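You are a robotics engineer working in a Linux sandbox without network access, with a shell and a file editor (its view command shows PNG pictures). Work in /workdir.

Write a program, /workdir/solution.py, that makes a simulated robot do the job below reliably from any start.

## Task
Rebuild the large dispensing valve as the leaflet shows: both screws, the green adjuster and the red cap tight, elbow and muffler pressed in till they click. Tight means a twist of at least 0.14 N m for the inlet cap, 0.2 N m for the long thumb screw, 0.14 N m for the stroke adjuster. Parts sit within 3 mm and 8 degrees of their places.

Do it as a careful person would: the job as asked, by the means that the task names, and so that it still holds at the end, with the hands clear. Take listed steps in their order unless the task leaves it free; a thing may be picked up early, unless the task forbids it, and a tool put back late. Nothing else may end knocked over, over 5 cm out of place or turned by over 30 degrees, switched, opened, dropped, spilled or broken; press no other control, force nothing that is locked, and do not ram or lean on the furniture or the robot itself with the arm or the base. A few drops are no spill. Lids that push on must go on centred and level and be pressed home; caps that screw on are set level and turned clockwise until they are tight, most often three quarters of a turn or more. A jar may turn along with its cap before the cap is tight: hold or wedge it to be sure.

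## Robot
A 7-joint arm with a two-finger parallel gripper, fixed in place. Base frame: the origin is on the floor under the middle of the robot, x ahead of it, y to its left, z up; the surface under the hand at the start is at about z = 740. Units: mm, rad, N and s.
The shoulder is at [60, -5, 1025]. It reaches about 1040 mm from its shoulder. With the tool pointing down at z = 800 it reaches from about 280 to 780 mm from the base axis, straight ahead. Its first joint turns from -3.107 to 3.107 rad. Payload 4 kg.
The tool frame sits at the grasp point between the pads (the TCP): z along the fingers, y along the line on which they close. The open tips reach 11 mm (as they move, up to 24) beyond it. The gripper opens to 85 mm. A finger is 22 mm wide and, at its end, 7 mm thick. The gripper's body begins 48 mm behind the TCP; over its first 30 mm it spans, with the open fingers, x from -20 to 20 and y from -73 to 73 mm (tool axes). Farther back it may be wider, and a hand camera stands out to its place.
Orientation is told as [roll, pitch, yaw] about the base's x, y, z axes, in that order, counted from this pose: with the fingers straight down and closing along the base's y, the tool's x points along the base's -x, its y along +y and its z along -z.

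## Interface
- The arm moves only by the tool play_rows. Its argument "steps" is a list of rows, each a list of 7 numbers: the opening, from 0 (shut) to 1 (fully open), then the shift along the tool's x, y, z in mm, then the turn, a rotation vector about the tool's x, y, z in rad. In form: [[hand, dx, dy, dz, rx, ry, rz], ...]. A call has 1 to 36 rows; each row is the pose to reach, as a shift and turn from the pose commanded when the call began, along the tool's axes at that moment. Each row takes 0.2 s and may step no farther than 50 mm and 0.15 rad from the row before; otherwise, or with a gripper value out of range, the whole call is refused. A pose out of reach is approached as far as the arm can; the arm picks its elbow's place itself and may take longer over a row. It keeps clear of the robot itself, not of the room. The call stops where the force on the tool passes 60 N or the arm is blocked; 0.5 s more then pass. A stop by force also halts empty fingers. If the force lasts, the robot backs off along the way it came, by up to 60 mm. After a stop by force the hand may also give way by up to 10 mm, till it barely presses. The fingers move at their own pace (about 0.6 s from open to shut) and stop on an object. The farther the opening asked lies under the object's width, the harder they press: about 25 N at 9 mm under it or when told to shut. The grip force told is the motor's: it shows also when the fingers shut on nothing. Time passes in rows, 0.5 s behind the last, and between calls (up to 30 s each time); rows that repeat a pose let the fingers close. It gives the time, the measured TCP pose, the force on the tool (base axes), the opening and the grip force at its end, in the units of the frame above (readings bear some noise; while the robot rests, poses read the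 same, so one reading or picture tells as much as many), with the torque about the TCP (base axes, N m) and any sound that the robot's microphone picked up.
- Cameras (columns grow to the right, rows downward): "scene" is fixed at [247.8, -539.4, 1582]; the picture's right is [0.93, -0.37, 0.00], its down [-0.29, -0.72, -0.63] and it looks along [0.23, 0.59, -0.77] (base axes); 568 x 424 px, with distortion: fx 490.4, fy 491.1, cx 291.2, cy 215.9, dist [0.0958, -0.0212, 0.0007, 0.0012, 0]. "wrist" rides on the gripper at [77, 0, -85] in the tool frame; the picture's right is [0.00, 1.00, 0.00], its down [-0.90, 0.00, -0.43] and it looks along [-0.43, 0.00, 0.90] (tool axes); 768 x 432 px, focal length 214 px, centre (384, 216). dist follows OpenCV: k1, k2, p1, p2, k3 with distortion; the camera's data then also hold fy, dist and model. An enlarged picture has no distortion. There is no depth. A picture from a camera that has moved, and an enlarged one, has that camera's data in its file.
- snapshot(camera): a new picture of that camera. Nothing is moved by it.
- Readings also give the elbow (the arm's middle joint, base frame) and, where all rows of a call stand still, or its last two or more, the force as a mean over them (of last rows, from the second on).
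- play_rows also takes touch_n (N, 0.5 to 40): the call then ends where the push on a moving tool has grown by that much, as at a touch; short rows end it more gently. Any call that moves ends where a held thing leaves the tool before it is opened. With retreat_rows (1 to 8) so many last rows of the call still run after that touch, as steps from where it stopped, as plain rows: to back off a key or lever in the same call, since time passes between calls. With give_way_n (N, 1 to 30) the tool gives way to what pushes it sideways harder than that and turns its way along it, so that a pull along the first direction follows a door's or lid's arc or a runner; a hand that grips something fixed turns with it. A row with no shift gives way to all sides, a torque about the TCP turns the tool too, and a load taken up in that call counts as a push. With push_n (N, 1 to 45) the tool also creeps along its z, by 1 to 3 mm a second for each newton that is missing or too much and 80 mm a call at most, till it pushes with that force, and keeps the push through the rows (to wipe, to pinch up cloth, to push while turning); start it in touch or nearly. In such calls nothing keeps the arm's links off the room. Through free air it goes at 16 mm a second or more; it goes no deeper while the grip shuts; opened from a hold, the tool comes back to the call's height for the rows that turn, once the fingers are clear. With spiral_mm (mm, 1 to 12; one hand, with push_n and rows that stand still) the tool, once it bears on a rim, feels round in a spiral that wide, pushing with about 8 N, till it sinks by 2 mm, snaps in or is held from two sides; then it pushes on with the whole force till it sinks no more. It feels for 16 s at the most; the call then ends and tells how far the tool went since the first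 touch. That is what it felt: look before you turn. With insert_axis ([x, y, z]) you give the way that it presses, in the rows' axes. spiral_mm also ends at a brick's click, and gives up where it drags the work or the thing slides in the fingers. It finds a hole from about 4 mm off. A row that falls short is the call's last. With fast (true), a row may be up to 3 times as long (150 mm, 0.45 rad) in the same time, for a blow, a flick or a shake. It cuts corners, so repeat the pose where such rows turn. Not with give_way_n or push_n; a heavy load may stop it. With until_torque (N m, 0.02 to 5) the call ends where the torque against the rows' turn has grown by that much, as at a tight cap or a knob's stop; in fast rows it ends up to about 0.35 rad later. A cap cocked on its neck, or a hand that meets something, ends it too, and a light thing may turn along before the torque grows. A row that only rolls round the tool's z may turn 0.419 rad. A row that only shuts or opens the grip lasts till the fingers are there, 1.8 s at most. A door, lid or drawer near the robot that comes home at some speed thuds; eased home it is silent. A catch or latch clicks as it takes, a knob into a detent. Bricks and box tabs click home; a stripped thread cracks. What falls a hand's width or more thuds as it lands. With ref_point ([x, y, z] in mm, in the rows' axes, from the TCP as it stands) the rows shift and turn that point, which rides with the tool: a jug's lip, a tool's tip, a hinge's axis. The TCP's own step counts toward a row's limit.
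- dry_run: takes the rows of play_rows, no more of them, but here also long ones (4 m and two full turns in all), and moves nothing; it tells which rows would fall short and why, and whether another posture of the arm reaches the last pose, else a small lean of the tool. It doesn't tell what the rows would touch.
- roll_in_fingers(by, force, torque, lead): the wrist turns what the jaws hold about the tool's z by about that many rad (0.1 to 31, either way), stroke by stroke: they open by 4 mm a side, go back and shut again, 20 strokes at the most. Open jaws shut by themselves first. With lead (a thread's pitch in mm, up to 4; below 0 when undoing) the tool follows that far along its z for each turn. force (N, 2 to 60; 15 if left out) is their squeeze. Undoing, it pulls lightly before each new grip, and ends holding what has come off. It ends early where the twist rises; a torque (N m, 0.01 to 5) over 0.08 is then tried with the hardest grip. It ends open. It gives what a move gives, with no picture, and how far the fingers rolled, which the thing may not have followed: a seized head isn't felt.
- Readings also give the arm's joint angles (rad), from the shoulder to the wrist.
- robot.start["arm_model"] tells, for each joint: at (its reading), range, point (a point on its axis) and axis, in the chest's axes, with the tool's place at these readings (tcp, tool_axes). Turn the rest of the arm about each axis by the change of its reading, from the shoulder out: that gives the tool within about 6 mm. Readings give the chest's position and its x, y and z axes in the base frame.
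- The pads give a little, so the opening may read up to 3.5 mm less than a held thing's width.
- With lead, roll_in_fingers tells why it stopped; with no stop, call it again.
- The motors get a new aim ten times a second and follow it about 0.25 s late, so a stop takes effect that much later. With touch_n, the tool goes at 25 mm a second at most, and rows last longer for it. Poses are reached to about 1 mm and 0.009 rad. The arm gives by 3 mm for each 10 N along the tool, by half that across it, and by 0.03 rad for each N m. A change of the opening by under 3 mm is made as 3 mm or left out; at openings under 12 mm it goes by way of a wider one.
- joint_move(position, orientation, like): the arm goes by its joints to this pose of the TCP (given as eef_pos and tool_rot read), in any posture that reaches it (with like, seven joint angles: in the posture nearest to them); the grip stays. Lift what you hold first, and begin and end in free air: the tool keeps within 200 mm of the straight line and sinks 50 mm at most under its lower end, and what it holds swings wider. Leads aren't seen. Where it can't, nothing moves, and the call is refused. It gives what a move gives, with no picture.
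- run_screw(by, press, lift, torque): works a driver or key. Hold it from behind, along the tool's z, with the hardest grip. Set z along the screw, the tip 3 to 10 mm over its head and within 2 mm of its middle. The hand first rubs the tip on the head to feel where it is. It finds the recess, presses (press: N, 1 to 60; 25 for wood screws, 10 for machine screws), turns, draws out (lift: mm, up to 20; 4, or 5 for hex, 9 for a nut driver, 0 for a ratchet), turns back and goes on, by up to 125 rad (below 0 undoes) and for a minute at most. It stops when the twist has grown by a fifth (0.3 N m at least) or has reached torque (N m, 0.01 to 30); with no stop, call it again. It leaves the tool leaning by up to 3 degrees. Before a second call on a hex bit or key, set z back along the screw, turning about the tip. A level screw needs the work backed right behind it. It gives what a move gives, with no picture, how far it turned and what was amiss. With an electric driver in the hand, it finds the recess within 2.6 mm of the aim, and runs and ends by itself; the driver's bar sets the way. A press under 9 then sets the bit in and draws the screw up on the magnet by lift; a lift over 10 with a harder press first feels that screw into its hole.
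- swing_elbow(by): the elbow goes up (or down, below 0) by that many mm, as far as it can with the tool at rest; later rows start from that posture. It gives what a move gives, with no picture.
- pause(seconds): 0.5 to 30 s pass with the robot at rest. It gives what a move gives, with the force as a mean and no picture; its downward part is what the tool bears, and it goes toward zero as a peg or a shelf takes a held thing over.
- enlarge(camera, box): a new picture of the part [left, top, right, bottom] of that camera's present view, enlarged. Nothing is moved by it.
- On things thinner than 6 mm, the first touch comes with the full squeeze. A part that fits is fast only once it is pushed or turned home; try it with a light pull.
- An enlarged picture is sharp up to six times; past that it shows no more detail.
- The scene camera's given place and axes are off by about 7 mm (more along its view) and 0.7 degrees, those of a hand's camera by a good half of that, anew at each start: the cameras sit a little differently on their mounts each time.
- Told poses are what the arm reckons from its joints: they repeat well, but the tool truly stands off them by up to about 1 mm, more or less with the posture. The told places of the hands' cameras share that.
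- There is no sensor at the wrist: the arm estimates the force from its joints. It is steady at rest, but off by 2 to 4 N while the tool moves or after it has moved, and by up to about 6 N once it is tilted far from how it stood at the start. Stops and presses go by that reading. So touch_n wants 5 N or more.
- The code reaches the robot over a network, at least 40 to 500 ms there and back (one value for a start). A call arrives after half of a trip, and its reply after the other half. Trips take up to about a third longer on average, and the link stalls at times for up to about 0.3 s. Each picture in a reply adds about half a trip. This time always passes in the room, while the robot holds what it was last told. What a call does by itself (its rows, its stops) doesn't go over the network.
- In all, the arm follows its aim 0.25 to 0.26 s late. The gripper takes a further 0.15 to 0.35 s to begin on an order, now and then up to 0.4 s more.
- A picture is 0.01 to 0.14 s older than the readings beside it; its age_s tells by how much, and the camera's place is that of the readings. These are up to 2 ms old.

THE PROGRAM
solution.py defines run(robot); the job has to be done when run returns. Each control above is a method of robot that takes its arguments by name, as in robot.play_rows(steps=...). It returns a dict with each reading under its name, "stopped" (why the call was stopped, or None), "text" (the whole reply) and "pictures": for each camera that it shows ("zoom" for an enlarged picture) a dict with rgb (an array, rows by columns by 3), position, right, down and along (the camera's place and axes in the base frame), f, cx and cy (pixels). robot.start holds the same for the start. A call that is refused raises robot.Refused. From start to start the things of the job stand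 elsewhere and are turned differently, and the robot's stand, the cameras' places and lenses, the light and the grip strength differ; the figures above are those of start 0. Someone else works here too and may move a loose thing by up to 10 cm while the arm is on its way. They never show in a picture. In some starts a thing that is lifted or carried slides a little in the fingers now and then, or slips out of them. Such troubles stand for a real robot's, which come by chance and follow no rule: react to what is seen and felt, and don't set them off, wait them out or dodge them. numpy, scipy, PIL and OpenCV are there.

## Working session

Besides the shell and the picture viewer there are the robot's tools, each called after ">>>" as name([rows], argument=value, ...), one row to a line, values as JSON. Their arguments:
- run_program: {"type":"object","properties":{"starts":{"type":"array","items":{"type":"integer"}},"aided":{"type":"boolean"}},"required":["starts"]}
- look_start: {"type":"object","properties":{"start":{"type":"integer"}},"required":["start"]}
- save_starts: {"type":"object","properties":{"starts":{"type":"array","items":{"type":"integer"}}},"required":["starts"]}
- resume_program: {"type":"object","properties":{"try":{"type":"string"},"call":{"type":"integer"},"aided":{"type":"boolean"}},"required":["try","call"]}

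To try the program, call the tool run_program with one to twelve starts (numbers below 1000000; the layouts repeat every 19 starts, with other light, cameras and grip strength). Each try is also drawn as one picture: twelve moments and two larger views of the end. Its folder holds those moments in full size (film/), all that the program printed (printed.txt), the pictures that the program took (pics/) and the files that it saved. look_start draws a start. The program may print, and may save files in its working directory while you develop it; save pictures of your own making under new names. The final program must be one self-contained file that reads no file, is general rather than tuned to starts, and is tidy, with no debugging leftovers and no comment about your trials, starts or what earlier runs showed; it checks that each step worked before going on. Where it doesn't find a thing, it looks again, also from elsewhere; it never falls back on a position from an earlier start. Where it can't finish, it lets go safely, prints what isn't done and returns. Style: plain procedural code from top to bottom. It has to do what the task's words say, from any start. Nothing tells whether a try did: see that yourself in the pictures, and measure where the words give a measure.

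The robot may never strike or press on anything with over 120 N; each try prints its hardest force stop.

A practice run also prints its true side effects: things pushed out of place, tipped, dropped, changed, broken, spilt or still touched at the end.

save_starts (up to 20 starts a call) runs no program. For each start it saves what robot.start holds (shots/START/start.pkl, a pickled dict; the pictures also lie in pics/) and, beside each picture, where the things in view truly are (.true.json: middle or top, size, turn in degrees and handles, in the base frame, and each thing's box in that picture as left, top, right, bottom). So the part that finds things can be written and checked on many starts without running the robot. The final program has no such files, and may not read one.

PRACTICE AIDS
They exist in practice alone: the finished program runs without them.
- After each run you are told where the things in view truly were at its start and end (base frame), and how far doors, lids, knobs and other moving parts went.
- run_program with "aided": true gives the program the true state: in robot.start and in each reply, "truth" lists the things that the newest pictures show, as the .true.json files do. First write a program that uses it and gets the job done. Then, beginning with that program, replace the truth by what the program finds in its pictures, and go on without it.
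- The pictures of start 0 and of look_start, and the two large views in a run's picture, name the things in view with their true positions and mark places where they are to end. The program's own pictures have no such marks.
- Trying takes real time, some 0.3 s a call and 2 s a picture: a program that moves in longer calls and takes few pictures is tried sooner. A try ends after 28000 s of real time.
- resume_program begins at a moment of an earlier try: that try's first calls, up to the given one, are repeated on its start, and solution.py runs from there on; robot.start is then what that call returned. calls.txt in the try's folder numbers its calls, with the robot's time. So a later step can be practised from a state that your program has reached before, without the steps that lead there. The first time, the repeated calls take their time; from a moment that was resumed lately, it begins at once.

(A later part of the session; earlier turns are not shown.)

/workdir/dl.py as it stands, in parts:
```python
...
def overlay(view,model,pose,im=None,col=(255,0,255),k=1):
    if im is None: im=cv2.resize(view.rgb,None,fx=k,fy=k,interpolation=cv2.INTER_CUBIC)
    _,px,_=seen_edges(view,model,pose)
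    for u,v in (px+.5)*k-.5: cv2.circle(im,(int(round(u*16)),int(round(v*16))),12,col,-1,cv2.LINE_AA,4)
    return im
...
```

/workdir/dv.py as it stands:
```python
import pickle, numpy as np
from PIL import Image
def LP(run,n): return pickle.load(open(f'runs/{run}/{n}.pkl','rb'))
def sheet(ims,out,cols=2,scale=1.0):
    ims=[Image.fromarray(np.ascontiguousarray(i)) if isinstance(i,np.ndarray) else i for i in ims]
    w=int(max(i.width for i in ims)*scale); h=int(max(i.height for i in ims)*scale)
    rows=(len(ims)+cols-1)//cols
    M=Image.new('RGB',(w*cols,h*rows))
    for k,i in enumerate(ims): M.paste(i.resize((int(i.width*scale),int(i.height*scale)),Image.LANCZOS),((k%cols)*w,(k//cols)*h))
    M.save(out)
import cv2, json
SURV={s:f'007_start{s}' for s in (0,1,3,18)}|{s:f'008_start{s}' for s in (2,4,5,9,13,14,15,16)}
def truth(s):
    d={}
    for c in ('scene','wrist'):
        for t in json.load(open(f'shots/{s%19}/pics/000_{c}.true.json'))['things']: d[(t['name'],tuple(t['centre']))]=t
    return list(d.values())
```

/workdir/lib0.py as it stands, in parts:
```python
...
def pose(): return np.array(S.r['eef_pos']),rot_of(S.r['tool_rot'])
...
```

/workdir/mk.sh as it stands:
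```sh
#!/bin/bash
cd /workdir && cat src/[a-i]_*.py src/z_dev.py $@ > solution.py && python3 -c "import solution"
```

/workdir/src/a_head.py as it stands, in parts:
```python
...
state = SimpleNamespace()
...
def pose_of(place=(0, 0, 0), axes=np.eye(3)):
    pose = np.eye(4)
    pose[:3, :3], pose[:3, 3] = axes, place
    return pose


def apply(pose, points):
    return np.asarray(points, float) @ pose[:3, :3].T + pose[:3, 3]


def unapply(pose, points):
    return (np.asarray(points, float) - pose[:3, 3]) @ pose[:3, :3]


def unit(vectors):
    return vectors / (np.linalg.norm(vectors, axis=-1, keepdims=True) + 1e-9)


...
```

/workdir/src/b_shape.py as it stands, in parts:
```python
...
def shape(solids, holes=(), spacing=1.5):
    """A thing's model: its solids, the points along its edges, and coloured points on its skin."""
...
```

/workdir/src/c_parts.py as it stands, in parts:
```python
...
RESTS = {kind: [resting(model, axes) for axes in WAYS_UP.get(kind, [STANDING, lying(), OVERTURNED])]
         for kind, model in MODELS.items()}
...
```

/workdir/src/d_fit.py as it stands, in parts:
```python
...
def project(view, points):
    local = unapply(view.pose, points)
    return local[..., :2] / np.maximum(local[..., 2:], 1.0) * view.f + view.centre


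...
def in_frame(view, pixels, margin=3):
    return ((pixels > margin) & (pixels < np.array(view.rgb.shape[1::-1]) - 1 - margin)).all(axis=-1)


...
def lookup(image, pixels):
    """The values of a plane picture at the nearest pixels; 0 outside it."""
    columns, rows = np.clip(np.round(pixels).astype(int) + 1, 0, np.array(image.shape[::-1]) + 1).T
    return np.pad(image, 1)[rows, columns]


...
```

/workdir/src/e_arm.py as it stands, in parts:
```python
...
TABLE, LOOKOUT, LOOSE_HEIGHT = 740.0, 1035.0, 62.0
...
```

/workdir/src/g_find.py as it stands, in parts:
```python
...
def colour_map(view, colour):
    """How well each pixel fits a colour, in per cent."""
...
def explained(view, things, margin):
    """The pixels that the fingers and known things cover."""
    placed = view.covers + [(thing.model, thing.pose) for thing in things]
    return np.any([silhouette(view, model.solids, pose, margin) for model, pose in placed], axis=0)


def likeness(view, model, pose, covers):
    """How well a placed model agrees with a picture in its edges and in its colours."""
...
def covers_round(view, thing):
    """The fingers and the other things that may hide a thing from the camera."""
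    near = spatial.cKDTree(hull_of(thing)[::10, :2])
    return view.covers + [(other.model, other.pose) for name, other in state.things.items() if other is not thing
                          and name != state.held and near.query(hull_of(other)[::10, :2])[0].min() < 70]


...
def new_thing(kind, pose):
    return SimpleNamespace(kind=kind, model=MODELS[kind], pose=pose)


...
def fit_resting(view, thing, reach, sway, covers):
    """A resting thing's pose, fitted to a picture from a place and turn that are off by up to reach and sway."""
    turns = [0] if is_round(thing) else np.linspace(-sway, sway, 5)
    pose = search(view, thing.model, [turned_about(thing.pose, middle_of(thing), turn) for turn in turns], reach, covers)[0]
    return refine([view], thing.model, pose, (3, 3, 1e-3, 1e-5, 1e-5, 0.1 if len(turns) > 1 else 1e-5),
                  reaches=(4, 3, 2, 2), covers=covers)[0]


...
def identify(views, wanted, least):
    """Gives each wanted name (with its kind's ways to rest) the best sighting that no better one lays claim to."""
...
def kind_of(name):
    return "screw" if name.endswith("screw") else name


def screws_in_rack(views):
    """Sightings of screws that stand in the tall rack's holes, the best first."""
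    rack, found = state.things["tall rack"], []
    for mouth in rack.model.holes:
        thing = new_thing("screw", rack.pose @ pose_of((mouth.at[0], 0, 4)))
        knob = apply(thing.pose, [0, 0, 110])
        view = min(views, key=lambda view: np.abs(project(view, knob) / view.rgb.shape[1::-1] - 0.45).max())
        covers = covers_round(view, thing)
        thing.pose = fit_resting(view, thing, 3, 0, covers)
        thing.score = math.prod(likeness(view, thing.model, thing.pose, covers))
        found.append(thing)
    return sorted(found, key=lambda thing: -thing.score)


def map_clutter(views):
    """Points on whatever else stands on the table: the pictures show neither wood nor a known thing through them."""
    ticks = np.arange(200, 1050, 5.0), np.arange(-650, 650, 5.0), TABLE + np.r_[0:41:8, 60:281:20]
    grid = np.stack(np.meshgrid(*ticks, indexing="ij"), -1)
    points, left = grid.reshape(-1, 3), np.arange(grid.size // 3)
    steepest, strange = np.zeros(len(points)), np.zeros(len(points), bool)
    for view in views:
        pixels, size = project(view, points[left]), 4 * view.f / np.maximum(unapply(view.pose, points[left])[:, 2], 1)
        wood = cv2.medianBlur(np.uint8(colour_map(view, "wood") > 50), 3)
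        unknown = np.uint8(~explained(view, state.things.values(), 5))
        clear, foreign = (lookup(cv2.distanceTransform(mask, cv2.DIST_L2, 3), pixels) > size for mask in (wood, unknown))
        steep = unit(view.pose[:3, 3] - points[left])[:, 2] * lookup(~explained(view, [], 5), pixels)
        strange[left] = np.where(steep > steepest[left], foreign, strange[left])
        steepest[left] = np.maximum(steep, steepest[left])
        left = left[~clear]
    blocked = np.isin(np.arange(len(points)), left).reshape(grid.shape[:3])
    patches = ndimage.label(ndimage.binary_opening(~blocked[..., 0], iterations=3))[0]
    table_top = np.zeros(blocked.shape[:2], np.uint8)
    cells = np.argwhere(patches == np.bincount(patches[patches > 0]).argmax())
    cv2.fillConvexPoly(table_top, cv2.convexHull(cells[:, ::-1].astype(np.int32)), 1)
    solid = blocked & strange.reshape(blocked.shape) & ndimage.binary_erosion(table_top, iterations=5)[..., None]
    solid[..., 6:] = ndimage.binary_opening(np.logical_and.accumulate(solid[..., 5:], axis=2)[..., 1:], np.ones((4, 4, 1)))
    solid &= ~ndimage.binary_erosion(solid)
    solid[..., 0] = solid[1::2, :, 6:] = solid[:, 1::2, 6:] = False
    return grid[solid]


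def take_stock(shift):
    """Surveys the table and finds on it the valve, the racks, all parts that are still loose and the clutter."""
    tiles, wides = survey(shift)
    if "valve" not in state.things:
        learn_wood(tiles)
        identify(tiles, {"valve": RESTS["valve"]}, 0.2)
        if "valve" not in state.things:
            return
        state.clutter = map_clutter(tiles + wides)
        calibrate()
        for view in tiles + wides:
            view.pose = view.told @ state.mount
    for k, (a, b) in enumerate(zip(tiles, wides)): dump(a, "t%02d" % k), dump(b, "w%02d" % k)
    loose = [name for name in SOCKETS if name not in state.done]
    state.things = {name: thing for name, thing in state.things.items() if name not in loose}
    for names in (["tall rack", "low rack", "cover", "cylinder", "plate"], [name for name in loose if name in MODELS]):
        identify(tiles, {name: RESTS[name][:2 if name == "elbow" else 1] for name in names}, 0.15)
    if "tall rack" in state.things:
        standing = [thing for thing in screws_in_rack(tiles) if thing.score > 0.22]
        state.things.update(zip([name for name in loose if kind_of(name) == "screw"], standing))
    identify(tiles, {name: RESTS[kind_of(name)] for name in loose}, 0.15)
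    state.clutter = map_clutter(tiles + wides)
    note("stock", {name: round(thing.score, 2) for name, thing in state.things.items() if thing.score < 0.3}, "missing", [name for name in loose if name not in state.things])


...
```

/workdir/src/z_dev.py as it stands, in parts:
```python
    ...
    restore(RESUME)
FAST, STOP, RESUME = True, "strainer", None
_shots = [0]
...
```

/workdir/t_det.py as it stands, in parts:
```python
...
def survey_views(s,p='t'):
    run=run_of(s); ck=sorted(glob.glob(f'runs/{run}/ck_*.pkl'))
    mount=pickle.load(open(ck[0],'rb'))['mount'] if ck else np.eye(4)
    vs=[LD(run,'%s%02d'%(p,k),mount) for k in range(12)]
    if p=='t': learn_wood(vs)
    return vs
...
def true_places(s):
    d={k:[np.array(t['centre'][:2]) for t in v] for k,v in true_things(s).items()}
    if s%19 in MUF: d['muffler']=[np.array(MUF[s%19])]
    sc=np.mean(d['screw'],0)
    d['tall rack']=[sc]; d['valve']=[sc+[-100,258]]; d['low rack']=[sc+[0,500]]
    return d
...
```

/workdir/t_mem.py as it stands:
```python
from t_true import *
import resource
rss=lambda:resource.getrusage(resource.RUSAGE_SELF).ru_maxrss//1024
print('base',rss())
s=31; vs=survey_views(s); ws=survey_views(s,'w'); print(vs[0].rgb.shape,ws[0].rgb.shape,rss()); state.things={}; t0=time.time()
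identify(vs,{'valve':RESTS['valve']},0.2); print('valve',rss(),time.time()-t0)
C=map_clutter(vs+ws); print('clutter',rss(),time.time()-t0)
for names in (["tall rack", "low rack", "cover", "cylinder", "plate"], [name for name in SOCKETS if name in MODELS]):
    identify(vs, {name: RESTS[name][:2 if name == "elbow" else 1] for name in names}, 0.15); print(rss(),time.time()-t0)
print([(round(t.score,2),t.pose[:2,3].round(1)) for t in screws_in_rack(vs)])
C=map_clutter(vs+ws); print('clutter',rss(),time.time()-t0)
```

```bash
cd /workdir; python3 - <<'E'
p='src/g_find.py'; s=open(p).read()
a=s.index('def map_clutter'); b=s.index('    patches = ndimage.label')
s=s[:a]+'''def map_clutter(views):
    """Points on whatever else stands on the table: the pictures show neither wood nor a known thing through them."""
    ticks = np.arange(200, 1050, 5.0), np.arange(-650, 650, 5.0), TABLE + np.r_[0:41:8, 60:281:20]
    grid = np.stack(np.meshgrid(*map(np.float32, ticks), indexing="ij"), -1)
    blocked, strange = np.ones(grid.shape[:3], bool), np.zeros(grid.shape[:3], bool)
    steepest = np.zeros(grid.shape[:3], np.float32)
    for view in views:
        wood = cv2.medianBlur(np.uint8(colour_map(view, "wood") > 50), 3)
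        unknown, open_view = np.uint8(~explained(view, state.things.values(), 5)), ~explained(view, [], 5)
        depths = [cv2.distanceTransform(mask, cv2.DIST_L2, 3) for mask in (wood, unknown)]
        for level in range(grid.shape[2]):
            cells = np.nonzero(blocked[..., level]) + (level,)
            pixels = project(view, grid[cells])
            size = 4 * view.f / np.maximum(unapply(view.pose, grid[cells])[:, 2], 1)
            clear, foreign = (lookup(depth, pixels) > size for depth in depths)
            steep = unit(view.pose[:3, 3] - grid[cells])[:, 2] * lookup(open_view, pixels)
            strange[cells] = np.where(steep > steepest[cells], foreign, strange[cells])
            steepest[cells] = np.maximum(steep, steepest[cells])
            blocked[cells] = ~clear
'''+s[b:]
s=s.replace("solid = blocked & strange.reshape(blocked.shape) & ndimage","solid = blocked & strange & ndimage")
open(p,'w').write(s)
E
./mk.sh; python3 t_mem.py; python3 - <<'E'
from t_true import *
vs=survey_views(31); state.things={}
identify(vs,{'tall rack':RESTS['tall rack'],'valve':RESTS['valve']},0.15)
S=screws_in_rack(vs); ims=[]
for t in S[:2]:
    knob=apply(t.pose,[0,0,110])
    for v in vs:
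        px=project(v,knob)
        if in_frame(v,px,-20):
            cov=covers_round(v,t); print(px.round(),np.round(likeness(v,t.model,fit_resting(v,t,3,0,cov),cov),2))
            ims.append(overlay(v,t.model,t.pose))
sheet(ims,'v/o.png',2,1)
E
```

```text
base 102
(432, 768, 3) (432, 768, 3) 124
valve 329 4.79233193397522
clutter 368 9.345661163330078
370 18.184030294418335
388 25.949888229370117
[(0.23, array([ 668.3, -249.2])), (0.16, array([ 668.5, -312.4])), (0.05, array([ 670. , -375.5]))]
clutter 395 30.360957145690918
[583. 195.] [0.23 1.02]
[105. 194.] [0.17 1.03]
```

View /workdir/v/o.png

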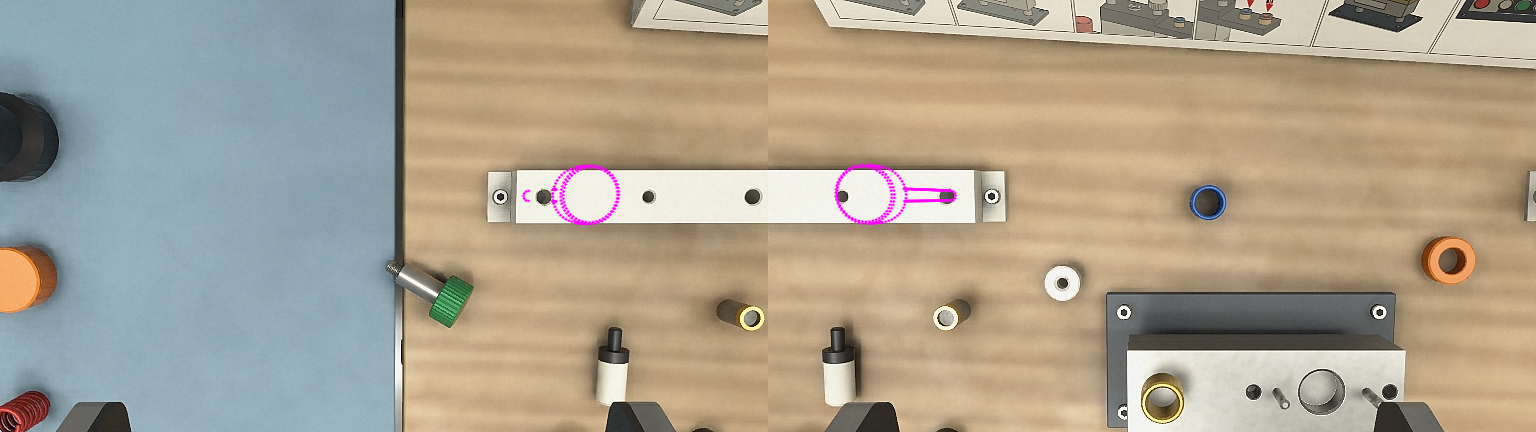

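```bash
cd /workdir; cat sv.py; python3 sv.py 020_start31 t
```

```text
import sys
from dv import *
run=sys.argv[1]; p=sys.argv[2]
ims=[LP(run,'o_%s%02d'%(p,k))['rgb'] for k in range(12)]
print([i.shape for i in ims][:2],[round(LP(run,'o_%s%02d'%(p,k))['f']) for k in range(12)])
sheet(ims,'v/o.png',3,0.66)
[(432, 768, 3), (432, 768, 3)] [599, 602, 599, 620, 623, 624, 655, 655, 655, 687, 689, 689]
```

View /workdir/v/o.png

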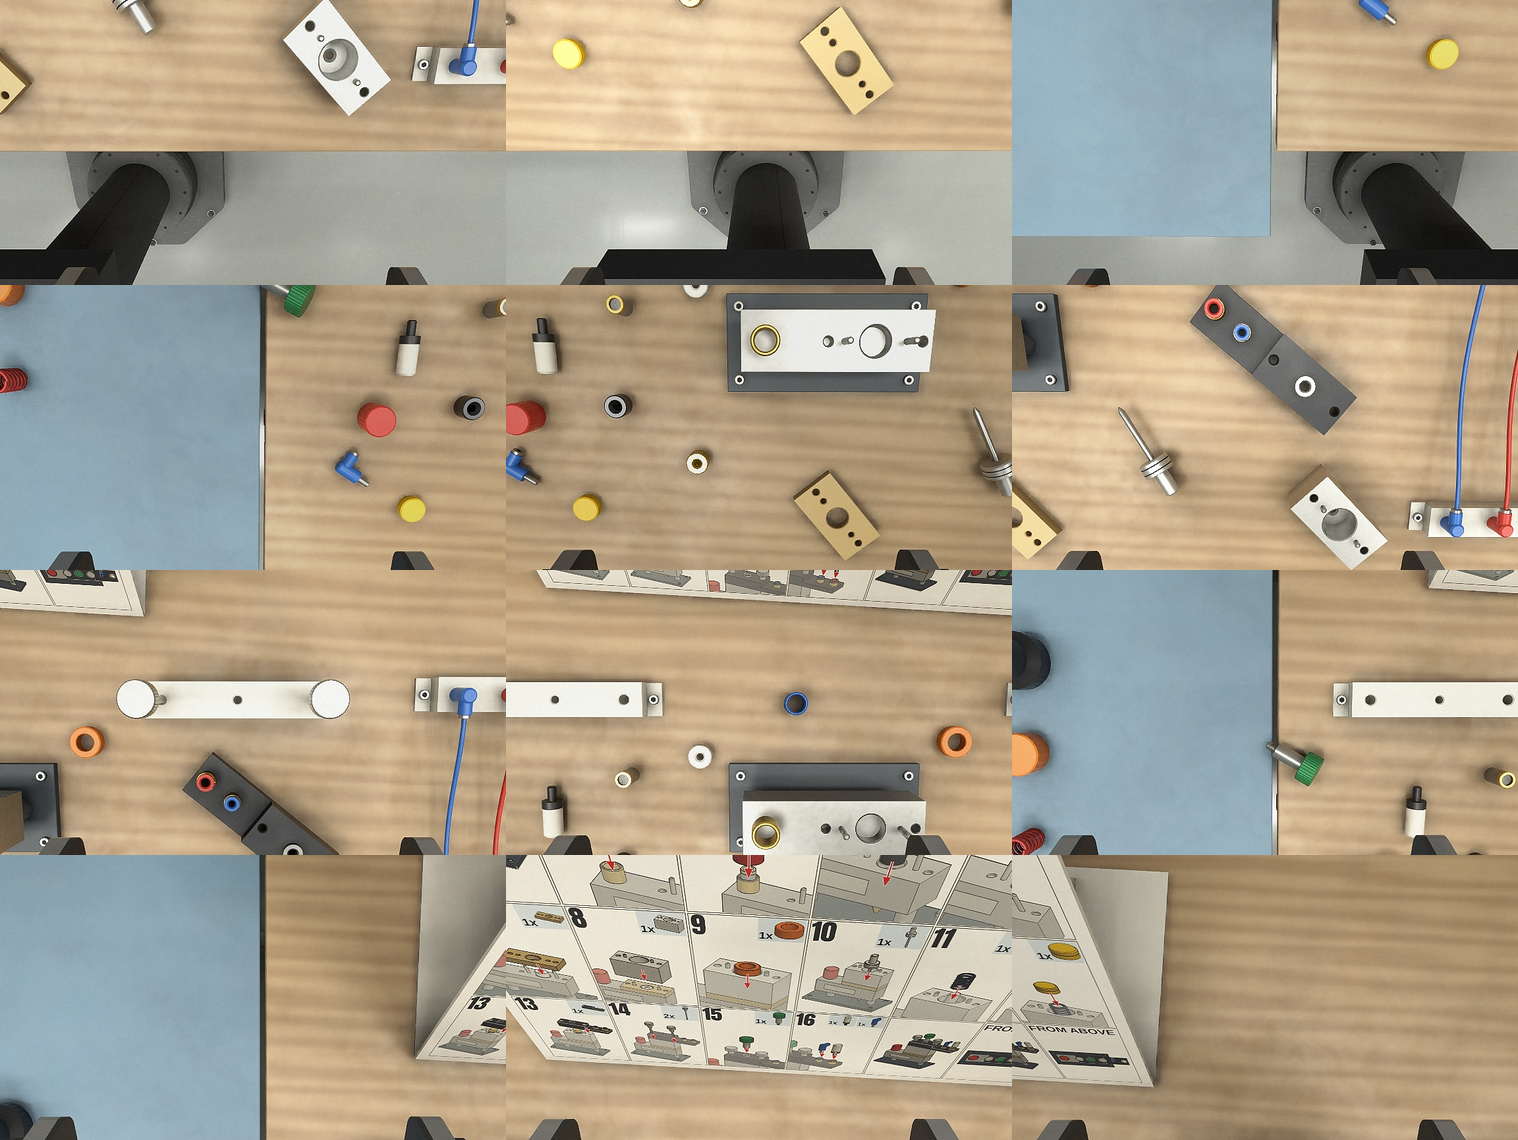

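```bash
cd /workdir; cat > t_scr.py <<'E'
from t_true import *
for s in [19,20,21,22,23,24,25,26,27,28,31,36,37]:
    vs=survey_views(s); state.things={}
    identify(vs,{k:RESTS[k] for k in ('valve','tall rack','low rack')},0.15)
    rack=state.things['tall rack']; T=true_places(s); out=[]
    for mouth in rack.model.holes:
        thing = new_thing("screw", rack.pose @ pose_of((mouth.at[0], 0, 4)))
        knob = apply(thing.pose, [0, 0, 110])
        view = min(vs, key=lambda view: np.abs(project(view, knob) / view.rgb.shape[1::-1] - 0.45).max())
        p0=thing.pose
        thing.pose = fit_resting(view, thing, 16, 0, view.covers)
        cov=view.covers+[(rack.model,pose_of(thing.pose[:3,3]-p0[:3,3])@rack.pose)]
        out.append('%.2f %s'%(math.prod(likeness(view, thing.model, thing.pose, cov)),(thing.pose[:2,3]-p0[:2,3]).round(1)))
    print(s,'rack %.2f'%rack.score,(rack.pose[:2,3]-T['tall rack'][0]).round(1),(state.things['low rack'].pose[:2,3]-T['low rack'][0]).round(1),*out,flush=True)
E
python3 t_scr.py
```

```text
19 rack 0.34 [ 1.  -0.5] [ 1.3 -5.7] 0.50 [-0.5  0.6] 0.18 [10.7 -4.1] 0.61 [-0.2 -0. ]
20 rack 0.33 [-0.4 -0.2] [ 0.6 -5.1] 0.59 [ 0.5 -0.7] 0.11 [14.6  6.1] 0.42 [-0.   0.8]
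21 rack 0.32 [ 0.4 -0.4] [ 1.1 -6.1] 0.55 [ 0.1 -0.6] 0.16 [10.  -4.3] 0.40 [-0.1  0.2]
22 rack 0.52 [ 0.  -2.9] [-0.9 -9. ] 0.43 [0.  1.4] 0.15 [-2.2 -3.5] 0.50 [0.8 0. ]
23 rack 0.30 [0.5 1.5] [ 1.1 -3.2] 0.49 [-0.6 -0.8] 0.12 [-14.1  -7.6] 0.35 [2.3 1.4]
24 rack 0.29 [-0.4 -1.4] [ 0.1 -4.4] 0.41 [ 0.  -0.2] 0.14 [10.6 -3.5] 0.57 [-0.   1.5]
25 rack 0.60 [ 1.9 -0.3] [ 1.3 -4.7] 0.37 [ 0.1 -0.1] 0.07 [14.7  5.8] 0.37 [-1.2  0.7]
26 rack 0.33 [ 0.4 -0.8] [ 0.9 -5.8] 0.59 [-0.   0.8] 0.17 [10.  -3.5] 0.45 [-0.1  0.5]
27 rack 0.34 [1.5 1.2] [ 0.4 -3.6] 0.57 [-0.   0.1] 0.10 [15.4 -5.2] 0.45 [-0.1 -0. ]
28 rack 0.30 [-0.4 -0.9] [ 0.6 -4.1] 0.47 [0.1 1.9] 0.17 [-12.7 -10.3] 0.38 [0.1 0.4]
31 rack 0.37 [  0.5 -11.4] [ 0.5 -5.8] 0.45 [ 0.8 11.5] 0.16 [-0. -1.] 0.48 [-0.2 10.9]
36 rack 0.35 [0.4 0.4] [ 0.3 -3.7] 0.41 [-0.1  0.7] 0.09 [15.3 -3.8] 0.57 [ 0.2 -0.7]
37 rack 0.28 [-0.5  0.4] [ 1.1 -5.3] 0.41 [0.7 0.6] 0.16 [-11.2 -11.5] 0.49 [ 0.6 -0.9]
```

```bash
cd /workdir; python3 - <<'E'
p='src/g_find.py'; s=open(p).read()
a=s.index('def screws_in_rack'); b=s.index('def map_clutter')
s=s[:a]+'''def screws_in_rack(views):
    """The screws that stand in the tall rack's holes; they also show where just the rack is."""
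    rack, found = state.things["tall rack"], []
    for mouth in rack.model.holes:
        in_hole = pose_of((mouth.at[0], 0, 4))
        thing = new_thing("screw", rack.pose @ in_hole)
        knob = apply(thing.pose, [0, 0, 110])
        view = min(views, key=lambda view: np.abs(project(view, knob) / view.rgb.shape[1::-1] - 0.45).max())
        thing.pose = fit_resting(view, thing, 16, 0, view.covers)
        rack_pose = thing.pose @ np.linalg.inv(in_hole)
        thing.score = math.prod(likeness(view, thing.model, thing.pose, view.covers + [(rack.model, rack_pose)]))
        if thing.score > 0.26:
            found.append(thing)
            rack.pose = rack_pose
    return found


'''+s[b:]
s=s.replace('''        standing = [thing for thing in screws_in_rack(tiles) if thing.score > 0.22]
        state.things.update(zip([name for name in loose if kind_of(name) == "screw"], standing))
''','''        state.things.update(zip([name for name in loose if kind_of(name) == "screw"], screws_in_rack(tiles)))
''')
open(p,'w').write(s)
p='src/z_dev.py'; s=open(p).read()
s=s.replace('True, "strainer", None','True, None, None')
open(p,'w').write(s)
E
./mk.sh
```

```text
(no output)
```

>>> run_program(starts=[29,30,32,33,34,35])

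```text
start 29: the program ran to its end; ended at 214 s after 116 calls; force stops 0; side effects: none; picture: runs/021_start29/film.png
truly, at the start (base frame, mm): carbide seat middle [404.0, -22.0, 749.0], turned -5.0 degrees; lantern ring middle [716.0, 382.0, 747.0], turned -124.0 degrees; stem packing middle [464.0, 281.0, 746.0], turned 58.0 degrees; isolator plate middle [408.0, 66.0, 746.0], turned -136.0 degrees; air cylinder middle [353.0, -152.0, 767.0], turned -145.0 degrees; buffer ring middle [308.0, 10.0, 746.0], turned -57.0 degrees; closing spring middle [510.0, 181.0, 753.0], turned -94.0 degrees; spring cup middle [361.0, 283.0, 745.0], turned -156.0 degrees; cylinder cover middle [492.0, -247.0, 755.0], turned -123.0 degrees; inlet strainer middle [654.0, 51.0, 754.0], turned -45.0 degrees; needle piston middle [455.0, -87.0, 754.0], turned 3.0 degrees; inlet cap middle [481.0, 337.0, 755.0], turned 170.0 degrees; long thumb screw middle [618.0, -138.0, 803.0], turned -90.0 degrees; long thumb screw middle [618.0, -262.0, 803.0], turned -90.0 degrees; stroke adjuster middle [653.0, 108.0, 751.0], turned -143.0 degrees; air elbow middle [554.0, 356.0, 746.0], turned -133.0 degrees
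truly, at the end (base frame, mm): lantern ring middle [716.0, 382.0, 747.0], turned -124.0 degrees; stem packing middle [464.0, 281.0, 746.0], turned 58.0 degrees; isolator plate middle [408.0, 66.0, 746.0], turned -136.0 degrees; air cylinder middle [353.0, -152.0, 767.0], turned -145.0 degrees; buffer ring middle [308.0, 10.0, 746.0], turned -57.0 degrees; closing spring middle [510.0, 181.0, 753.0], turned -94.0 degrees; spring cup middle [361.0, 283.0, 745.0], turned -156.0 degrees; cylinder cover middle [492.0, -247.0, 755.0], turned -123.0 degrees; needle piston middle [455.0, -87.0, 754.0], turned 3.0 degrees; inlet cap middle [518.0, 112.0, 835.0], turned 61.0 degrees; long thumb screw middle [618.0, -138.0, 803.0], turned -90.0 degrees; long thumb screw middle [618.0, -262.0, 803.0], turned -90.0 degrees; stroke adjuster middle [653.0, 108.0, 751.0], turned -143.0 degrees; air elbow middle [554.0, 356.0, 746.0], turned -133.0 degrees; exhaust muffler middle [355.0, 202.0, 749.0], turned -147.0 degrees
Stopped: the seat doesn't sit in its place. Not done: seat, lantern ring, packing, plate, cylinder, buffer ring, piston, spring, cup, cover, first screw, second screw, adjuster, elbow, muffler.
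[  69] stock {'strainer': 0.21} missing []
[ 131] found again cap <[506.15, 289.9, 740.0] [-0.0, -0.0, -0.0]> 0.64
[ 144] grip cap [0.39, 0.66] [0.18, -0.41, 0.01, 0.0] [-0.13, -0.93, 0.35, -0.0] SLID
done 2

start 30: the program ran to its end; ended at 261 s after 122 calls; force stops 0; side effects: none; picture: runs/021_start30/film.png
truly, at the start (base frame, mm): carbide seat middle [370.0, 82.0, 749.0], turned 80.0 degrees; lantern ring middle [323.0, 16.0, 747.0], turned -11.0 degrees; stem packing middle [491.0, 318.0, 746.0], turned -16.0 degrees; isolator plate middle [347.0, -132.0, 746.0], turned -122.0 degrees; air cylinder middle [629.0, -22.0, 767.0], turned -34.0 degrees; buffer ring middle [350.0, 289.0, 746.0], turned 171.0 degrees; closing spring middle [720.0, 289.0, 753.0], turned -133.0 degrees; spring cup middle [537.0, 395.0, 745.0], turned -5.0 degrees; cylinder cover middle [514.0, -123.0, 755.0], turned 85.0 degrees; inlet strainer middle [571.0, -112.0, 754.0], turned 23.0 degrees; needle piston middle [400.0, -264.0, 754.0], turned -142.0 degrees; inlet cap middle [416.0, 31.0, 755.0], turned -105.0 degrees; long thumb screw middle [618.0, -138.0, 803.0], turned -90.0 degrees; long thumb screw middle [618.0, -262.0, 803.0], turned -90.0 degrees; stroke adjuster middle [565.0, 270.0, 751.0], turned -160.0 degrees; air elbow middle [674.0, 158.0, 746.0], turned -62.0 degrees
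truly, at the end (base frame, mm): lantern ring middle [323.0, 16.0, 747.0], turned -11.0 degrees; stem packing middle [491.0, 318.0, 746.0], turned -16.0 degrees; isolator plate middle [347.0, -132.0, 746.0], turned -122.0 degrees; air cylinder middle [629.0, -22.0, 767.0], turned -34.0 degrees; buffer ring middle [350.0, 289.0, 746.0], turned 171.0 degrees; closing spring middle [720.0, 289.0, 753.0], turned -133.0 degrees; spring cup middle [537.0, 395.0, 745.0], turned -5.0 degrees; cylinder cover middle [514.0, -123.0, 755.0], turned 85.0 degrees; needle piston middle [400.0, -264.0, 754.0], turned -142.0 degrees; inlet cap middle [518.0, 112.0, 835.0], turned 129.0 degrees; long thumb screw middle [618.0, -138.0, 803.0], turned -90.0 degrees; long thumb screw middle [618.0, -262.0, 803.0], turned -90.0 degrees; stroke adjuster middle [565.0, 270.0, 751.0], turned -160.0 degrees; air elbow middle [674.0, 158.0, 746.0], turned -62.0 degrees; exhaust muffler middle [466.0, 268.0, 749.0], turned -124.0 degrees
Stopped: the seat doesn't sit in its place. Not done: seat, lantern ring, packing, plate, cylinder, buffer ring, piston, spring, cup, cover, first screw, second screw, adjuster, elbow, muffler.
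[  82] stock {'piston': 0.23} missing []
[ 209] grip seat [0.39, 0.55] [-0.19, -0.27, -0.06, 0.01] [1.33, -0.42, -2.63, -0.01] SLID
done 2

start 32: the program ran to its end; ended at 206 s after 113 calls; force stops 0; side effects: none; picture: runs/021_start32/film.png
truly, at the start (base frame, mm): carbide seat middle [669.0, 324.0, 749.0], turned -86.0 degrees; lantern ring middle [517.0, 267.0, 747.0], turned -56.0 degrees; stem packing middle [497.0, 96.0, 746.0], turned 3.0 degrees; isolator plate middle [463.0, -93.0, 746.0], turned 104.0 degrees; air cylinder middle [723.0, 68.0, 767.0], turned 2.0 degrees; buffer ring middle [622.0, 330.0, 746.0], turned -174.0 degrees; closing spring middle [455.0, 153.0, 753.0], turned 164.0 degrees; spring cup middle [649.0, 229.0, 745.0], turned -179.0 degrees; cylinder cover middle [584.0, -78.0, 755.0], turned -128.0 degrees; inlet strainer middle [472.0, 314.0, 754.0], turned -40.0 degrees; needle piston middle [437.0, -183.0, 754.0], turned 170.0 degrees; inlet cap middle [596.0, 282.0, 755.0], turned -83.0 degrees; long thumb screw middle [718.0, -88.0, 803.0], turned -90.0 degrees; long thumb screw middle [718.0, -212.0, 803.0], turned -90.0 degrees; stroke adjuster middle [699.0, 160.0, 751.0], turned -22.0 degrees; air elbow middle [776.0, 345.0, 746.0], turned 168.0 degrees
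truly, at the end (base frame, mm): lantern ring middle [517.0, 267.0, 747.0], turned -56.0 degrees; stem packing middle [497.0, 96.0, 746.0], turned 3.0 degrees; isolator plate middle [463.0, -93.0, 746.0], turned 104.0 degrees; air cylinder middle [723.0, 68.0, 767.0], turned 2.0 degrees; buffer ring middle [622.0, 330.0, 746.0], turned -174.0 degrees; closing spring middle [455.0, 153.0, 753.0], turned 164.0 degrees; spring cup middle [649.0, 229.0, 745.0], turned -179.0 degrees; cylinder cover middle [584.0, -78.0, 755.0], turned -128.0 degrees; needle piston middle [437.0, -183.0, 754.0], turned 170.0 degrees; inlet cap middle [618.0, 162.0, 835.0], turned 133.0 degrees; long thumb screw middle [718.0, -88.0, 803.0], turned -90.0 degrees; long thumb screw middle [718.0, -212.0, 803.0], turned -90.0 degrees; stroke adjuster middle [699.0, 160.0, 751.0], turned -22.0 degrees; air elbow middle [776.0, 345.0, 746.0], turned 168.0 degrees; exhaust muffler middle [417.0, 340.0, 749.0], turned -48.0 degrees
Stopped: the seat doesn't sit in its place. Not done: seat, lantern ring, packing, plate, cylinder, buffer ring, piston, spring, cup, cover, first screw, second screw, adjuster, elbow, muffler.
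[  68] stock {'valve': 0.29, 'tall rack': 0.24} missing []
[ 106] grip strainer [0.13, 0.53] [-0.21, 0.09, -0.02, 0.0] [0.86, 0.94, -5.63, 0.01] SLID
done 2

start 33: the program ran to its end; ended at 301 s after 182 calls; force stops 0; side effects: none; picture: runs/021_start33/film.png
truly, at the start (base frame, mm): carbide seat middle [378.0, 7.0, 749.0], turned 99.0 degrees; lantern ring middle [611.0, 230.0, 747.0], turned 160.0 degrees; stem packing middle [719.0, 130.0, 746.0], turned 138.0 degrees; isolator plate middle [557.0, -294.0, 746.0], turned -92.0 degrees; air cylinder middle [463.0, -321.0, 767.0], turned -139.0 degrees; buffer ring middle [716.0, 47.0, 746.0], turned -130.0 degrees; closing spring middle [415.0, 299.0, 753.0], turned -36.0 degrees; spring cup middle [532.0, 130.0, 745.0], turned -177.0 degrees; cylinder cover middle [446.0, -102.0, 755.0], turned 143.0 degrees; inlet strainer middle [578.0, -118.0, 754.0], turned 58.0 degrees; needle piston middle [636.0, -23.0, 754.0], turned 65.0 degrees; inlet cap middle [592.0, 159.0, 755.0], turned 10.0 degrees; long thumb screw middle [668.0, -188.0, 803.0], turned -90.0 degrees; long thumb screw middle [668.0, -312.0, 803.0], turned -90.0 degrees; stroke adjuster middle [707.0, 204.0, 751.0], turned 40.0 degrees; air elbow middle [484.0, 13.0, 746.0], turned -151.0 degrees
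truly, at the end (base frame, mm): lantern ring middle [611.0, 230.0, 747.0], turned 160.0 degrees; stem packing middle [719.0, 130.0, 746.0], turned 138.0 degrees; isolator plate middle [557.0, -294.0, 746.0], turned -92.0 degrees; air cylinder middle [463.0, -321.0, 767.0], turned -139.0 degrees; buffer ring middle [716.0, 47.0, 746.0], turned -130.0 degrees; closing spring middle [415.0, 299.0, 753.0], turned -36.0 degrees; spring cup middle [532.0, 130.0, 745.0], turned -177.0 degrees; cylinder cover middle [446.0, -102.0, 755.0], turned 143.0 degrees; needle piston middle [636.0, -23.0, 754.0], turned 65.0 degrees; inlet cap middle [568.0, 62.0, 835.0], turned -119.0 degrees; long thumb screw middle [668.0, -188.0, 803.0], turned -90.0 degrees; long thumb screw middle [668.0, -312.0, 803.0], turned -90.0 degrees; stroke adjuster middle [707.0, 204.0, 751.0], turned 40.0 degrees; air elbow middle [484.0, 13.0, 746.0], turned -151.0 degrees; exhaust muffler middle [656.0, 51.0, 749.0], turned 2.0 degrees
Stopped: the hand finds no way to take the seat. Not done: seat, lantern ring, packing, plate, cylinder, buffer ring, piston, spring, cup, cover, first screw, second screw, adjuster, elbow, muffler.
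[  63] stock {'piston': 0.29} missing []
[ 102] grip strainer [0.22, 0.37] [0.194, 0.027, -0.004, 0.006] [-0.25, 0.18, 1.71, -0.08] SLID
[ 129] grip cap [0.21, 0.29] [0.087, 0.163, -0.005, 0.004] [0.68, -0.27, 3.64, -0.19] SLID
[ 138] SPIRAL stopped in row 3: it sank and bears again, or is held from two sides; the commanded pose is now the measured one 0]]
stopped in row 3: i
[ 155] grip seat [0.11, 0.39] [-0.037, -0.077, 0.003, 0.0] [-0.3, -0.13, 3.55, 0.05] SLID
[ 219] stock {'piston': 0.3} missing ['seat']
[ 273] stock {} missing []
done 2

start 34: the program ran to its end; ended at 202 s after 101 calls; force stops 0; side effects: dv seat on the floor; picture: runs/021_start34/film.png
truly, at the start (base frame, mm): carbide seat middle [663.0, 398.0, 749.0], turned -104.0 degrees; lantern ring middle [626.0, 258.0, 747.0], turned 109.0 degrees; stem packing middle [834.0, 400.0, 746.0], turned 177.0 degrees; isolator plate middle [874.0, -148.0, 746.0], turned 100.0 degrees; air cylinder middle [444.0, 113.0, 767.0], turned 48.0 degrees; buffer ring middle [725.0, 163.0, 746.0], turned -44.0 degrees; closing spring middle [497.0, 359.0, 753.0], turned 102.0 degrees; spring cup middle [455.0, 396.0, 745.0], turned 83.0 degrees; cylinder cover middle [587.0, -134.0, 755.0], turned -76.0 degrees; inlet strainer middle [667.0, 242.0, 754.0], turned -69.0 degrees; needle piston middle [711.0, 115.0, 755.0], turned 42.0 degrees; inlet cap middle [529.0, 234.0, 755.0], turned -171.0 degrees; long thumb screw middle [718.0, -88.0, 803.0], turned -90.0 degrees; long thumb screw middle [718.0, -212.0, 803.0], turned -90.0 degrees; stroke adjuster middle [407.0, 257.0, 751.0], turned -121.0 degrees; air elbow middle [561.0, 13.0, 749.0], turned 145.0 degrees
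truly, at the end (base frame, mm): lantern ring middle [626.0, 258.0, 747.0], turned 109.0 degrees; stem packing middle [834.0, 400.0, 746.0], turned 177.0 degrees; isolator plate middle [874.0, -148.0, 746.0], turned 100.0 degrees; air cylinder middle [444.0, 113.0, 767.0], turned 48.0 degrees; buffer ring middle [725.0, 163.0, 746.0], turned -44.0 degrees; closing spring middle [497.0, 359.0, 753.0], turned 102.0 degrees; spring cup middle [455.0, 396.0, 745.0], turned 83.0 degrees; cylinder cover middle [587.0, -134.0, 755.0], turned -76.0 degrees; needle piston middle [711.0, 115.0, 755.0], turned 42.0 degrees; inlet cap middle [618.0, 162.0, 835.0], turned 81.0 degrees; long thumb screw middle [718.0, -88.0, 803.0], turned -90.0 degrees; long thumb screw middle [718.0, -212.0, 803.0], turned -90.0 degrees; stroke adjuster middle [407.0, 257.0, 751.0], turned -121.0 degrees; air elbow middle [561.0, 13.0, 749.0], turned 145.0 degrees; exhaust muffler middle [644.0, 313.0, 749.0], turned -104.0 degrees
Stopped: the hand finds no way to take the seat. Not done: seat, lantern ring, packing, plate, cylinder, buffer ring, piston, spring, cup, cover, first screw, second screw, adjuster, elbow, muffler.
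[  73] stock {} missing ['cup']
[ 190] found again seat <[340.33, 393.61, 750.5] [-1.2837, 1.1594, 1.2837]> 0.22
done 2

start 35: the program ran to its end; ended at 200 s after 111 calls; force stops 0; side effects: none; picture: runs/021_start35/film.png
truly, at the start (base frame, mm): carbide seat middle [470.0, 84.0, 749.0], turned -30.0 degrees; lantern ring middle [726.0, 150.0, 747.0], turned 84.0 degrees; stem packing middle [534.0, 209.0, 746.0], turned 58.0 degrees; isolator plate middle [533.0, -277.0, 746.0], turned -81.0 degrees; air cylinder middle [631.0, -246.0, 767.0], turned -106.0 degrees; buffer ring middle [576.0, 285.0, 746.0], turned -119.0 degrees; closing spring middle [640.0, 225.0, 753.0], turned -24.0 degrees; spring cup middle [446.0, 363.0, 745.0], turned 172.0 degrees; cylinder cover middle [492.0, -45.0, 755.0], turned -76.0 degrees; inlet strainer middle [525.0, 347.0, 754.0], turned -146.0 degrees; needle piston middle [626.0, -123.0, 754.0], turned 64.0 degrees; inlet cap middle [704.0, 17.0, 755.0], turned 41.0 degrees; long thumb screw middle [718.0, -138.0, 803.0], turned -90.0 degrees; long thumb screw middle [718.0, -262.0, 803.0], turned -90.0 degrees; stroke adjuster middle [770.0, 217.0, 751.0], turned 136.0 degrees; air elbow middle [739.0, 411.0, 746.0], turned -30.0 degrees
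truly, at the end (base frame, mm): lantern ring middle [726.0, 150.0, 747.0], turned 84.0 degrees; stem packing middle [534.0, 209.0, 746.0], turned 58.0 degrees; isolator plate middle [533.0, -277.0, 746.0], turned -81.0 degrees; air cylinder middle [631.0, -246.0, 767.0], turned -106.0 degrees; buffer ring middle [576.0, 285.0, 746.0], turned -119.0 degrees; closing spring middle [640.0, 225.0, 753.0], turned -24.0 degrees; spring cup middle [446.0, 363.0, 745.0], turned 172.0 degrees; cylinder cover middle [492.0, -45.0, 755.0], turned -76.0 degrees; needle piston middle [626.0, -123.0, 754.0], turned 64.0 degrees; inlet cap middle [618.0, 112.0, 835.0], turned -49.0 degrees; long thumb screw middle [718.0, -138.0, 803.0], turned -90.0 degrees; long thumb screw middle [718.0, -262.0, 803.0], turned -90.0 degrees; stroke adjuster middle [770.0, 217.0, 751.0], turned 136.0 degrees; air elbow middle [739.0, 411.0, 746.0], turned -30.0 degrees; exhaust muffler middle [889.0, 375.0, 749.0], turned 176.0 degrees
Stopped: the seat doesn't sit in its place. Not done: seat, lantern ring, packing, plate, cylinder, buffer ring, piston, spring, cup, cover, first screw, second screw, adjuster, elbow, muffler.
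[  65] stock {'second screw': 0.15} missing []
done 2
```

```bash
cd /workdir; for s in 29 33 34; do echo == $s; grep -v "cal \|checkpoint" runs/021_start$s/log.txt | cut -c1-170; done
```

```text
== 29
[  69] mount <[-1.18, -0.44, -2.61] [0.0076, -0.0094, -0.0081]> valve <[517.71, 29.53, 812.0] [0.0, 0.0, 1.5719]> 6
[  69] stock {'strainer': 0.21} missing []
[  69] plan strainer pick -0.94 0.00 38.30 put valve [517.62, 112.53, 856.58] -4.71 0.00
[  96] refit strainer e 0.70 c 0.81 moved [0.188, 0.007, 0.0]
[ 101] closed strainer 14.40 off [-0.3, 0.21, 0.12] [0.0, 0.0, 0.7]
[ 111] grip strainer [0.61, 0.68] [0.65, -0.45, 0.08, 0.0] [-0.36, -0.52, 1.65, 0.01] 
[ 114] host 0.51 [0.23, -0.23, 0.0] aim error [-0.9, 0.35, -0.3]
[ 116] lowered strainer short -0.23 off [-0.004, -0.152] [0.3, 0.2, -0.2] None
[ 121] check strainer e 0.61 c 0.68 off [0.03, -0.26, 0.08] 0.00
[ 121] plan cap pick -2.20 0.00 52 put valve [517.62, 112.53, 853.9] 1.57 0.00
[ 128] refit cap e 0.06 c 0.05 moved [2.61, -11.97, -0.0]
[ 131] found again cap <[506.15, 289.9, 740.0] [-0.0, -0.0, -0.0]> 0.64
[ 131] plan cap pick -2.83 0.00 52 put valve [517.62, 112.53, 853.9] 1.57 0.00
[ 134] refit cap e 0.77 c 0.79 moved [-0.15, 0.8, 0.0]
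[ 139] closed cap 27.60 off [0.4, 0.5, 0.2] [0.2, 0.6, -0.2]
[ 144] grip cap [0.39, 0.66] [0.18, -0.41, 0.01, 0.0] [-0.13, -0.93, 0.35, -0.0] SLID
[ 148] host 0.59 [0.37, -0.15, 0.0] aim error [0.08, 0.03, -0.37]
[ 151] lowered cap short 0.13 off [0.38, -0.27] [-1.2, 0.2, 7.0] None
[ 155] check cap e 0.79 c 0.96 off [0.23, -0.66, -0.15] 0.00
[ 155] plan seat pick -3.77 0.00 45 put valve [517.71, 29.53, 838.8] 1.57 -0.00
[ 159] refit seat e 0.78 c 0.41 moved [0.16, 0.92, 0.0]
[ 164] closed seat 20.80 off [-0.28, -0.22, 0.2] [0.0, 0.4, 0.3]
[ 168] grip seat [0.58, 0.59] [0.07, -0.62, -0.04, -0.0] [0.15, -0.68, -0.13, -0.0] 
[ 171] host 0.43 [0.27, 0.06, 0.01] aim error [0.19, -0.48, -0.07]
[ 173] lowered seat short -0.38 off [0.29, 0.02] [-1.3, 0.6, -0.3] None
[ 177] check seat e 0.36 c 0.19 off [0.08, -0.21, 6.06] -0.00
[ 181] check seat e 0.35 c 0.17 off [-0.24, 0.15, 4.33] -0.00
[ 186] check seat e 0.38 c 0.17 off [-0.04, 0.24, 6.09] -0.00
[ 197] press seat [-0.11, 0.47, 13.58] [-2.6, 0.1, 2.6] stopped in row 7: the force on the tool changed by as much as was asked; the commanded pose now lies on the row's 
[ 199] check seat e 0.35 c 0.18 off [0.13, 0.41, 4.27] -0.00
[ 204] check seat e 0.36 c 0.16 off [-0.25, 0.16, 4.31] -0.00
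[ 208] check seat e 0.37 c 0.17 off [-0.01, 0.25, 6.02] -0.00
== 33
[  63] mount <[1.43, 2.3, -1.54] [0.001, 0.0004, 0.0022]> valve <[567.91, -19.62, 812.0] [0.0, 0.0, 1.5668]> 6
[  63] stock {'piston': 0.29} missing []
[  63] plan strainer pick -4.40 0.00 38.30 put valve [568.24, 63.38, 856.58] 1.57 -0.00
[  94] refit strainer e 0.44 c 0.59 moved [0.06, 5.91, -0.0]
[  98] closed strainer 14.40 off [0.02, -0.34, -0.18] [-0.2, 1.9, 1.3]
[ 102] grip strainer [0.22, 0.37] [0.194, 0.027, -0.004, 0.006] [-0.25, 0.18, 1.71, -0.08] SLID
[ 104] host 0.31 [-0.07, -0.39, -0.0] aim error [0.4, 0.22, 0.33]
[ 107] lowered strainer short 0.69 off [-0.2, 0.92] [-2.6, 3.3, 4.3] None
[ 111] check strainer e 0.42 c 0.60 off [-0.25, 0.05, -0.15] 0.00
[ 111] plan cap pick -2.51 0.00 52 put valve [568.24, 63.38, 853.9] 1.57 0.00
[ 118] refit cap e 0.37 c 0.75 moved [2.48, -1.96, -0.0]
[ 122] closed cap 28.20 off [0.14, -0.28, -0.6] [1.0, 0.5, 2.3]
[ 129] grip cap [0.21, 0.29] [0.087, 0.163, -0.005, 0.004] [0.68, -0.27, 3.64, -0.19] SLID
[ 132] host 0.36 [-0.02, -0.3, -0.0] aim error [0.02, -0.24, -0.31]
[ 134] lowered cap short 7.59 off [0.123, -0.043] [-0.5, 0.4, 4.9] None
[ 138] SPIRAL stopped in row 3: it sank and bears again, or is held from two sides; the commanded pose is now the measured one 0]]
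stopped in row 3: it sank and bears again, or is held from two sides; the commanded pose is now the measured one
[ 138] after spiral short -3.01 off [0.22, 0.46] [0.1, 2.1, 2.2]
[ 142] check cap e 0.45 c 0.88 off [-0.18, 0.5, -2.01] -0.00
[ 142] plan seat pick -3.77 0.00 45 put valve [567.91, -19.62, 838.8] 1.57 -0.00
[ 146] refit seat e 0.44 c 0.35 moved [1.2, 1.08, -0.0]
[ 150] closed seat 20.50 off [0.57, -0.38, -0.2] [1.1, -0.3, 2.1]
[ 155] grip seat [0.11, 0.39] [-0.037, -0.077, 0.003, 0.0] [-0.3, -0.13, 3.55, 0.05] SLID
[ 158] host 0.24 [-0.048, 0.108, 0.002] aim error [-0.0, -0.29, -0.18]
[ 160] lowered seat short 0.57 off [0.3, -0.19] [-0.1, 2.2, 2.7] None
[ 163] check seat e 0.34 c 0.19 off [-0.04, 0.47, 2.05] 0.00
[ 167] check seat e 0.29 c 0.18 off [0.68, -0.5, 7.64] 0.00
[ 172] check seat e 0.30 c 0.16 off [0.61, -0.42, -1.84] 0.00
[ 219] stock {'piston': 0.3} missing ['seat']
[ 273] stock {} missing []
== 34
[  73] mount <[3.39, 0.73, 2.42] [0.0009, 0.0075, -0.0024]> valve <[618.33, 77.47, 812.0] [-0.0, -0.0, 1.5702]> 6
[  73] stock {} missing ['cup']
[  73] plan strainer pick -2.51 0.00 38.30 put valve [618.38, 160.47, 856.58] 1.57 -0.00
[ 102] refit strainer e 0.63 c 0.81 moved [-1.2, 1.15, 0.0]
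[ 107] closed strainer 14.10 off [0.2, -0.23, 0.22] [0.3, -1.9, 0.6]
[ 114] grip strainer [0.54, 0.63] [-0.71, -0.13, -0.11, 0.01] [0.7, -0.02, -2.31, -0.0] 
[ 117] host 0.37 [0.139, 0.118, 0.004] aim error [0.74, -0.6, -0.2]
[ 120] lowered strainer short -0.59 off [0.24, 0.9] [-1.3, 2.8, 1.7] None
[ 124] check strainer e 0.61 c 0.68 off [-0.18, -0.31, 2.04] 0.00
[ 124] plan cap pick -2.83 0.00 52 put valve [618.38, 160.47, 853.9] 1.57 -0.00
[ 130] refit cap e 0.45 c 0.69 moved [-1.32, 1.28, 0.0]
[ 135] closed cap 27.60 off [0.33, 0.18, -0.3] [-1.0, -0.4, 0.0]
[ 141] grip cap [0.46, 0.52] [0.29, 0.02, -0.06, 0.0] [0.14, -0.15, -0.97, 0.08] 
[ 144] host 0.47 [-0.15, 0.28, 0.0] aim error [-0.34, -0.19, 0.24]
[ 148] lowered cap short 0.34 off [0.26, 0.61] [-1.3, 1.1, 7.6] None
[ 152] check cap e 0.69 c 1.02 off [-0.26, -0.32, 1.03] 0.00
[ 152] plan seat pick -3.14 0.20 45 put None [297.86, 327.06, 773.93] -2.20 0.20
[ 158] refit seat e 0.57 c 0.44 moved [-1.11, 0.1, 0.0]
[ 162] closed seat 20.30 off [0.23, -0.08, 0.37] [-0.1, 0.1, -0.7]
[ 170] set down [0.22, -0.06, 0.6] [-0.5, -1.5, -0.5]
[ 173] plan seat pick -2.20 0.00 45 put valve [618.33, 77.47, 838.8] 1.57 -0.00
[ 174] refit seat e 0.08 c 0.21 moved [-9.23, -6.56, -0.0]
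[ 190] found again seat <[340.33, 393.61, 750.5] [-1.2837, 1.1594, 1.2837]> 0.22
```

```bash
cd /workdir; cat ov.py; ls runs/021_start29/*.jpg | xargs -n1 basename | tr '\n' ' '; python3 - <<'E'
from dv import *
import glob
fs=sorted(glob.glob('runs/021_start29/o*check_seat.jpg'))[:3]+sorted(glob.glob('runs/021_start33/o*check_seat.jpg'))[:1]+sorted(glob.glob('runs/021_start33/o*insert*.jpg'))[:3]+sorted(glob.glob('runs/021_start32/o*insert*.jpg'))[:1]
sheet([Image.open(f) for f in fs],'v/o.png',2,1)
E
```

```text
import sys,glob
from dv import *
run=sys.argv[1]; pats=sys.argv[2:]
fs=sorted({f for p in pats for f in glob.glob(f'runs/{run}/o*{p}*.jpg')})
from PIL import ImageDraw
ims=[]
for f in fs[:20]:
    i=Image.open(f).convert('RGB'); ImageDraw.Draw(i).text((4,4),f.split('/')[-1][:-4],fill=(255,255,0),font_size=26,stroke_width=2,stroke_fill=(0,0,0)); ims.append(i)
cols=1 if len(ims)==1 else 2 if len(ims)<=4 else 3 if len(ims)<=12 else 4
sheet(ims,'v/o.png',cols,{1:1.3,2:0.85,3:0.6,4:0.45}[cols])
o001_cal.jpg o002_cal.jpg o003_cal.jpg o004_cal.jpg o005_cal.jpg o006_cal.jpg o007_refit_strainer.jpg o008_insert_strainer.jpg o009_check_strainer.jpg o010_refit_cap.jpg o011_look_for_cap.jpg o012_refit_cap.jpg o013_insert_cap.jpg o014_check_cap.jpg o015_refit_seat.jpg o016_insert_seat.jpg o017_check_seat.jpg o018_check_seat.jpg o019_check_seat.jpg o020_check_seat.jpg o021_check_seat.jpg o022_check_seat.jpg 
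```

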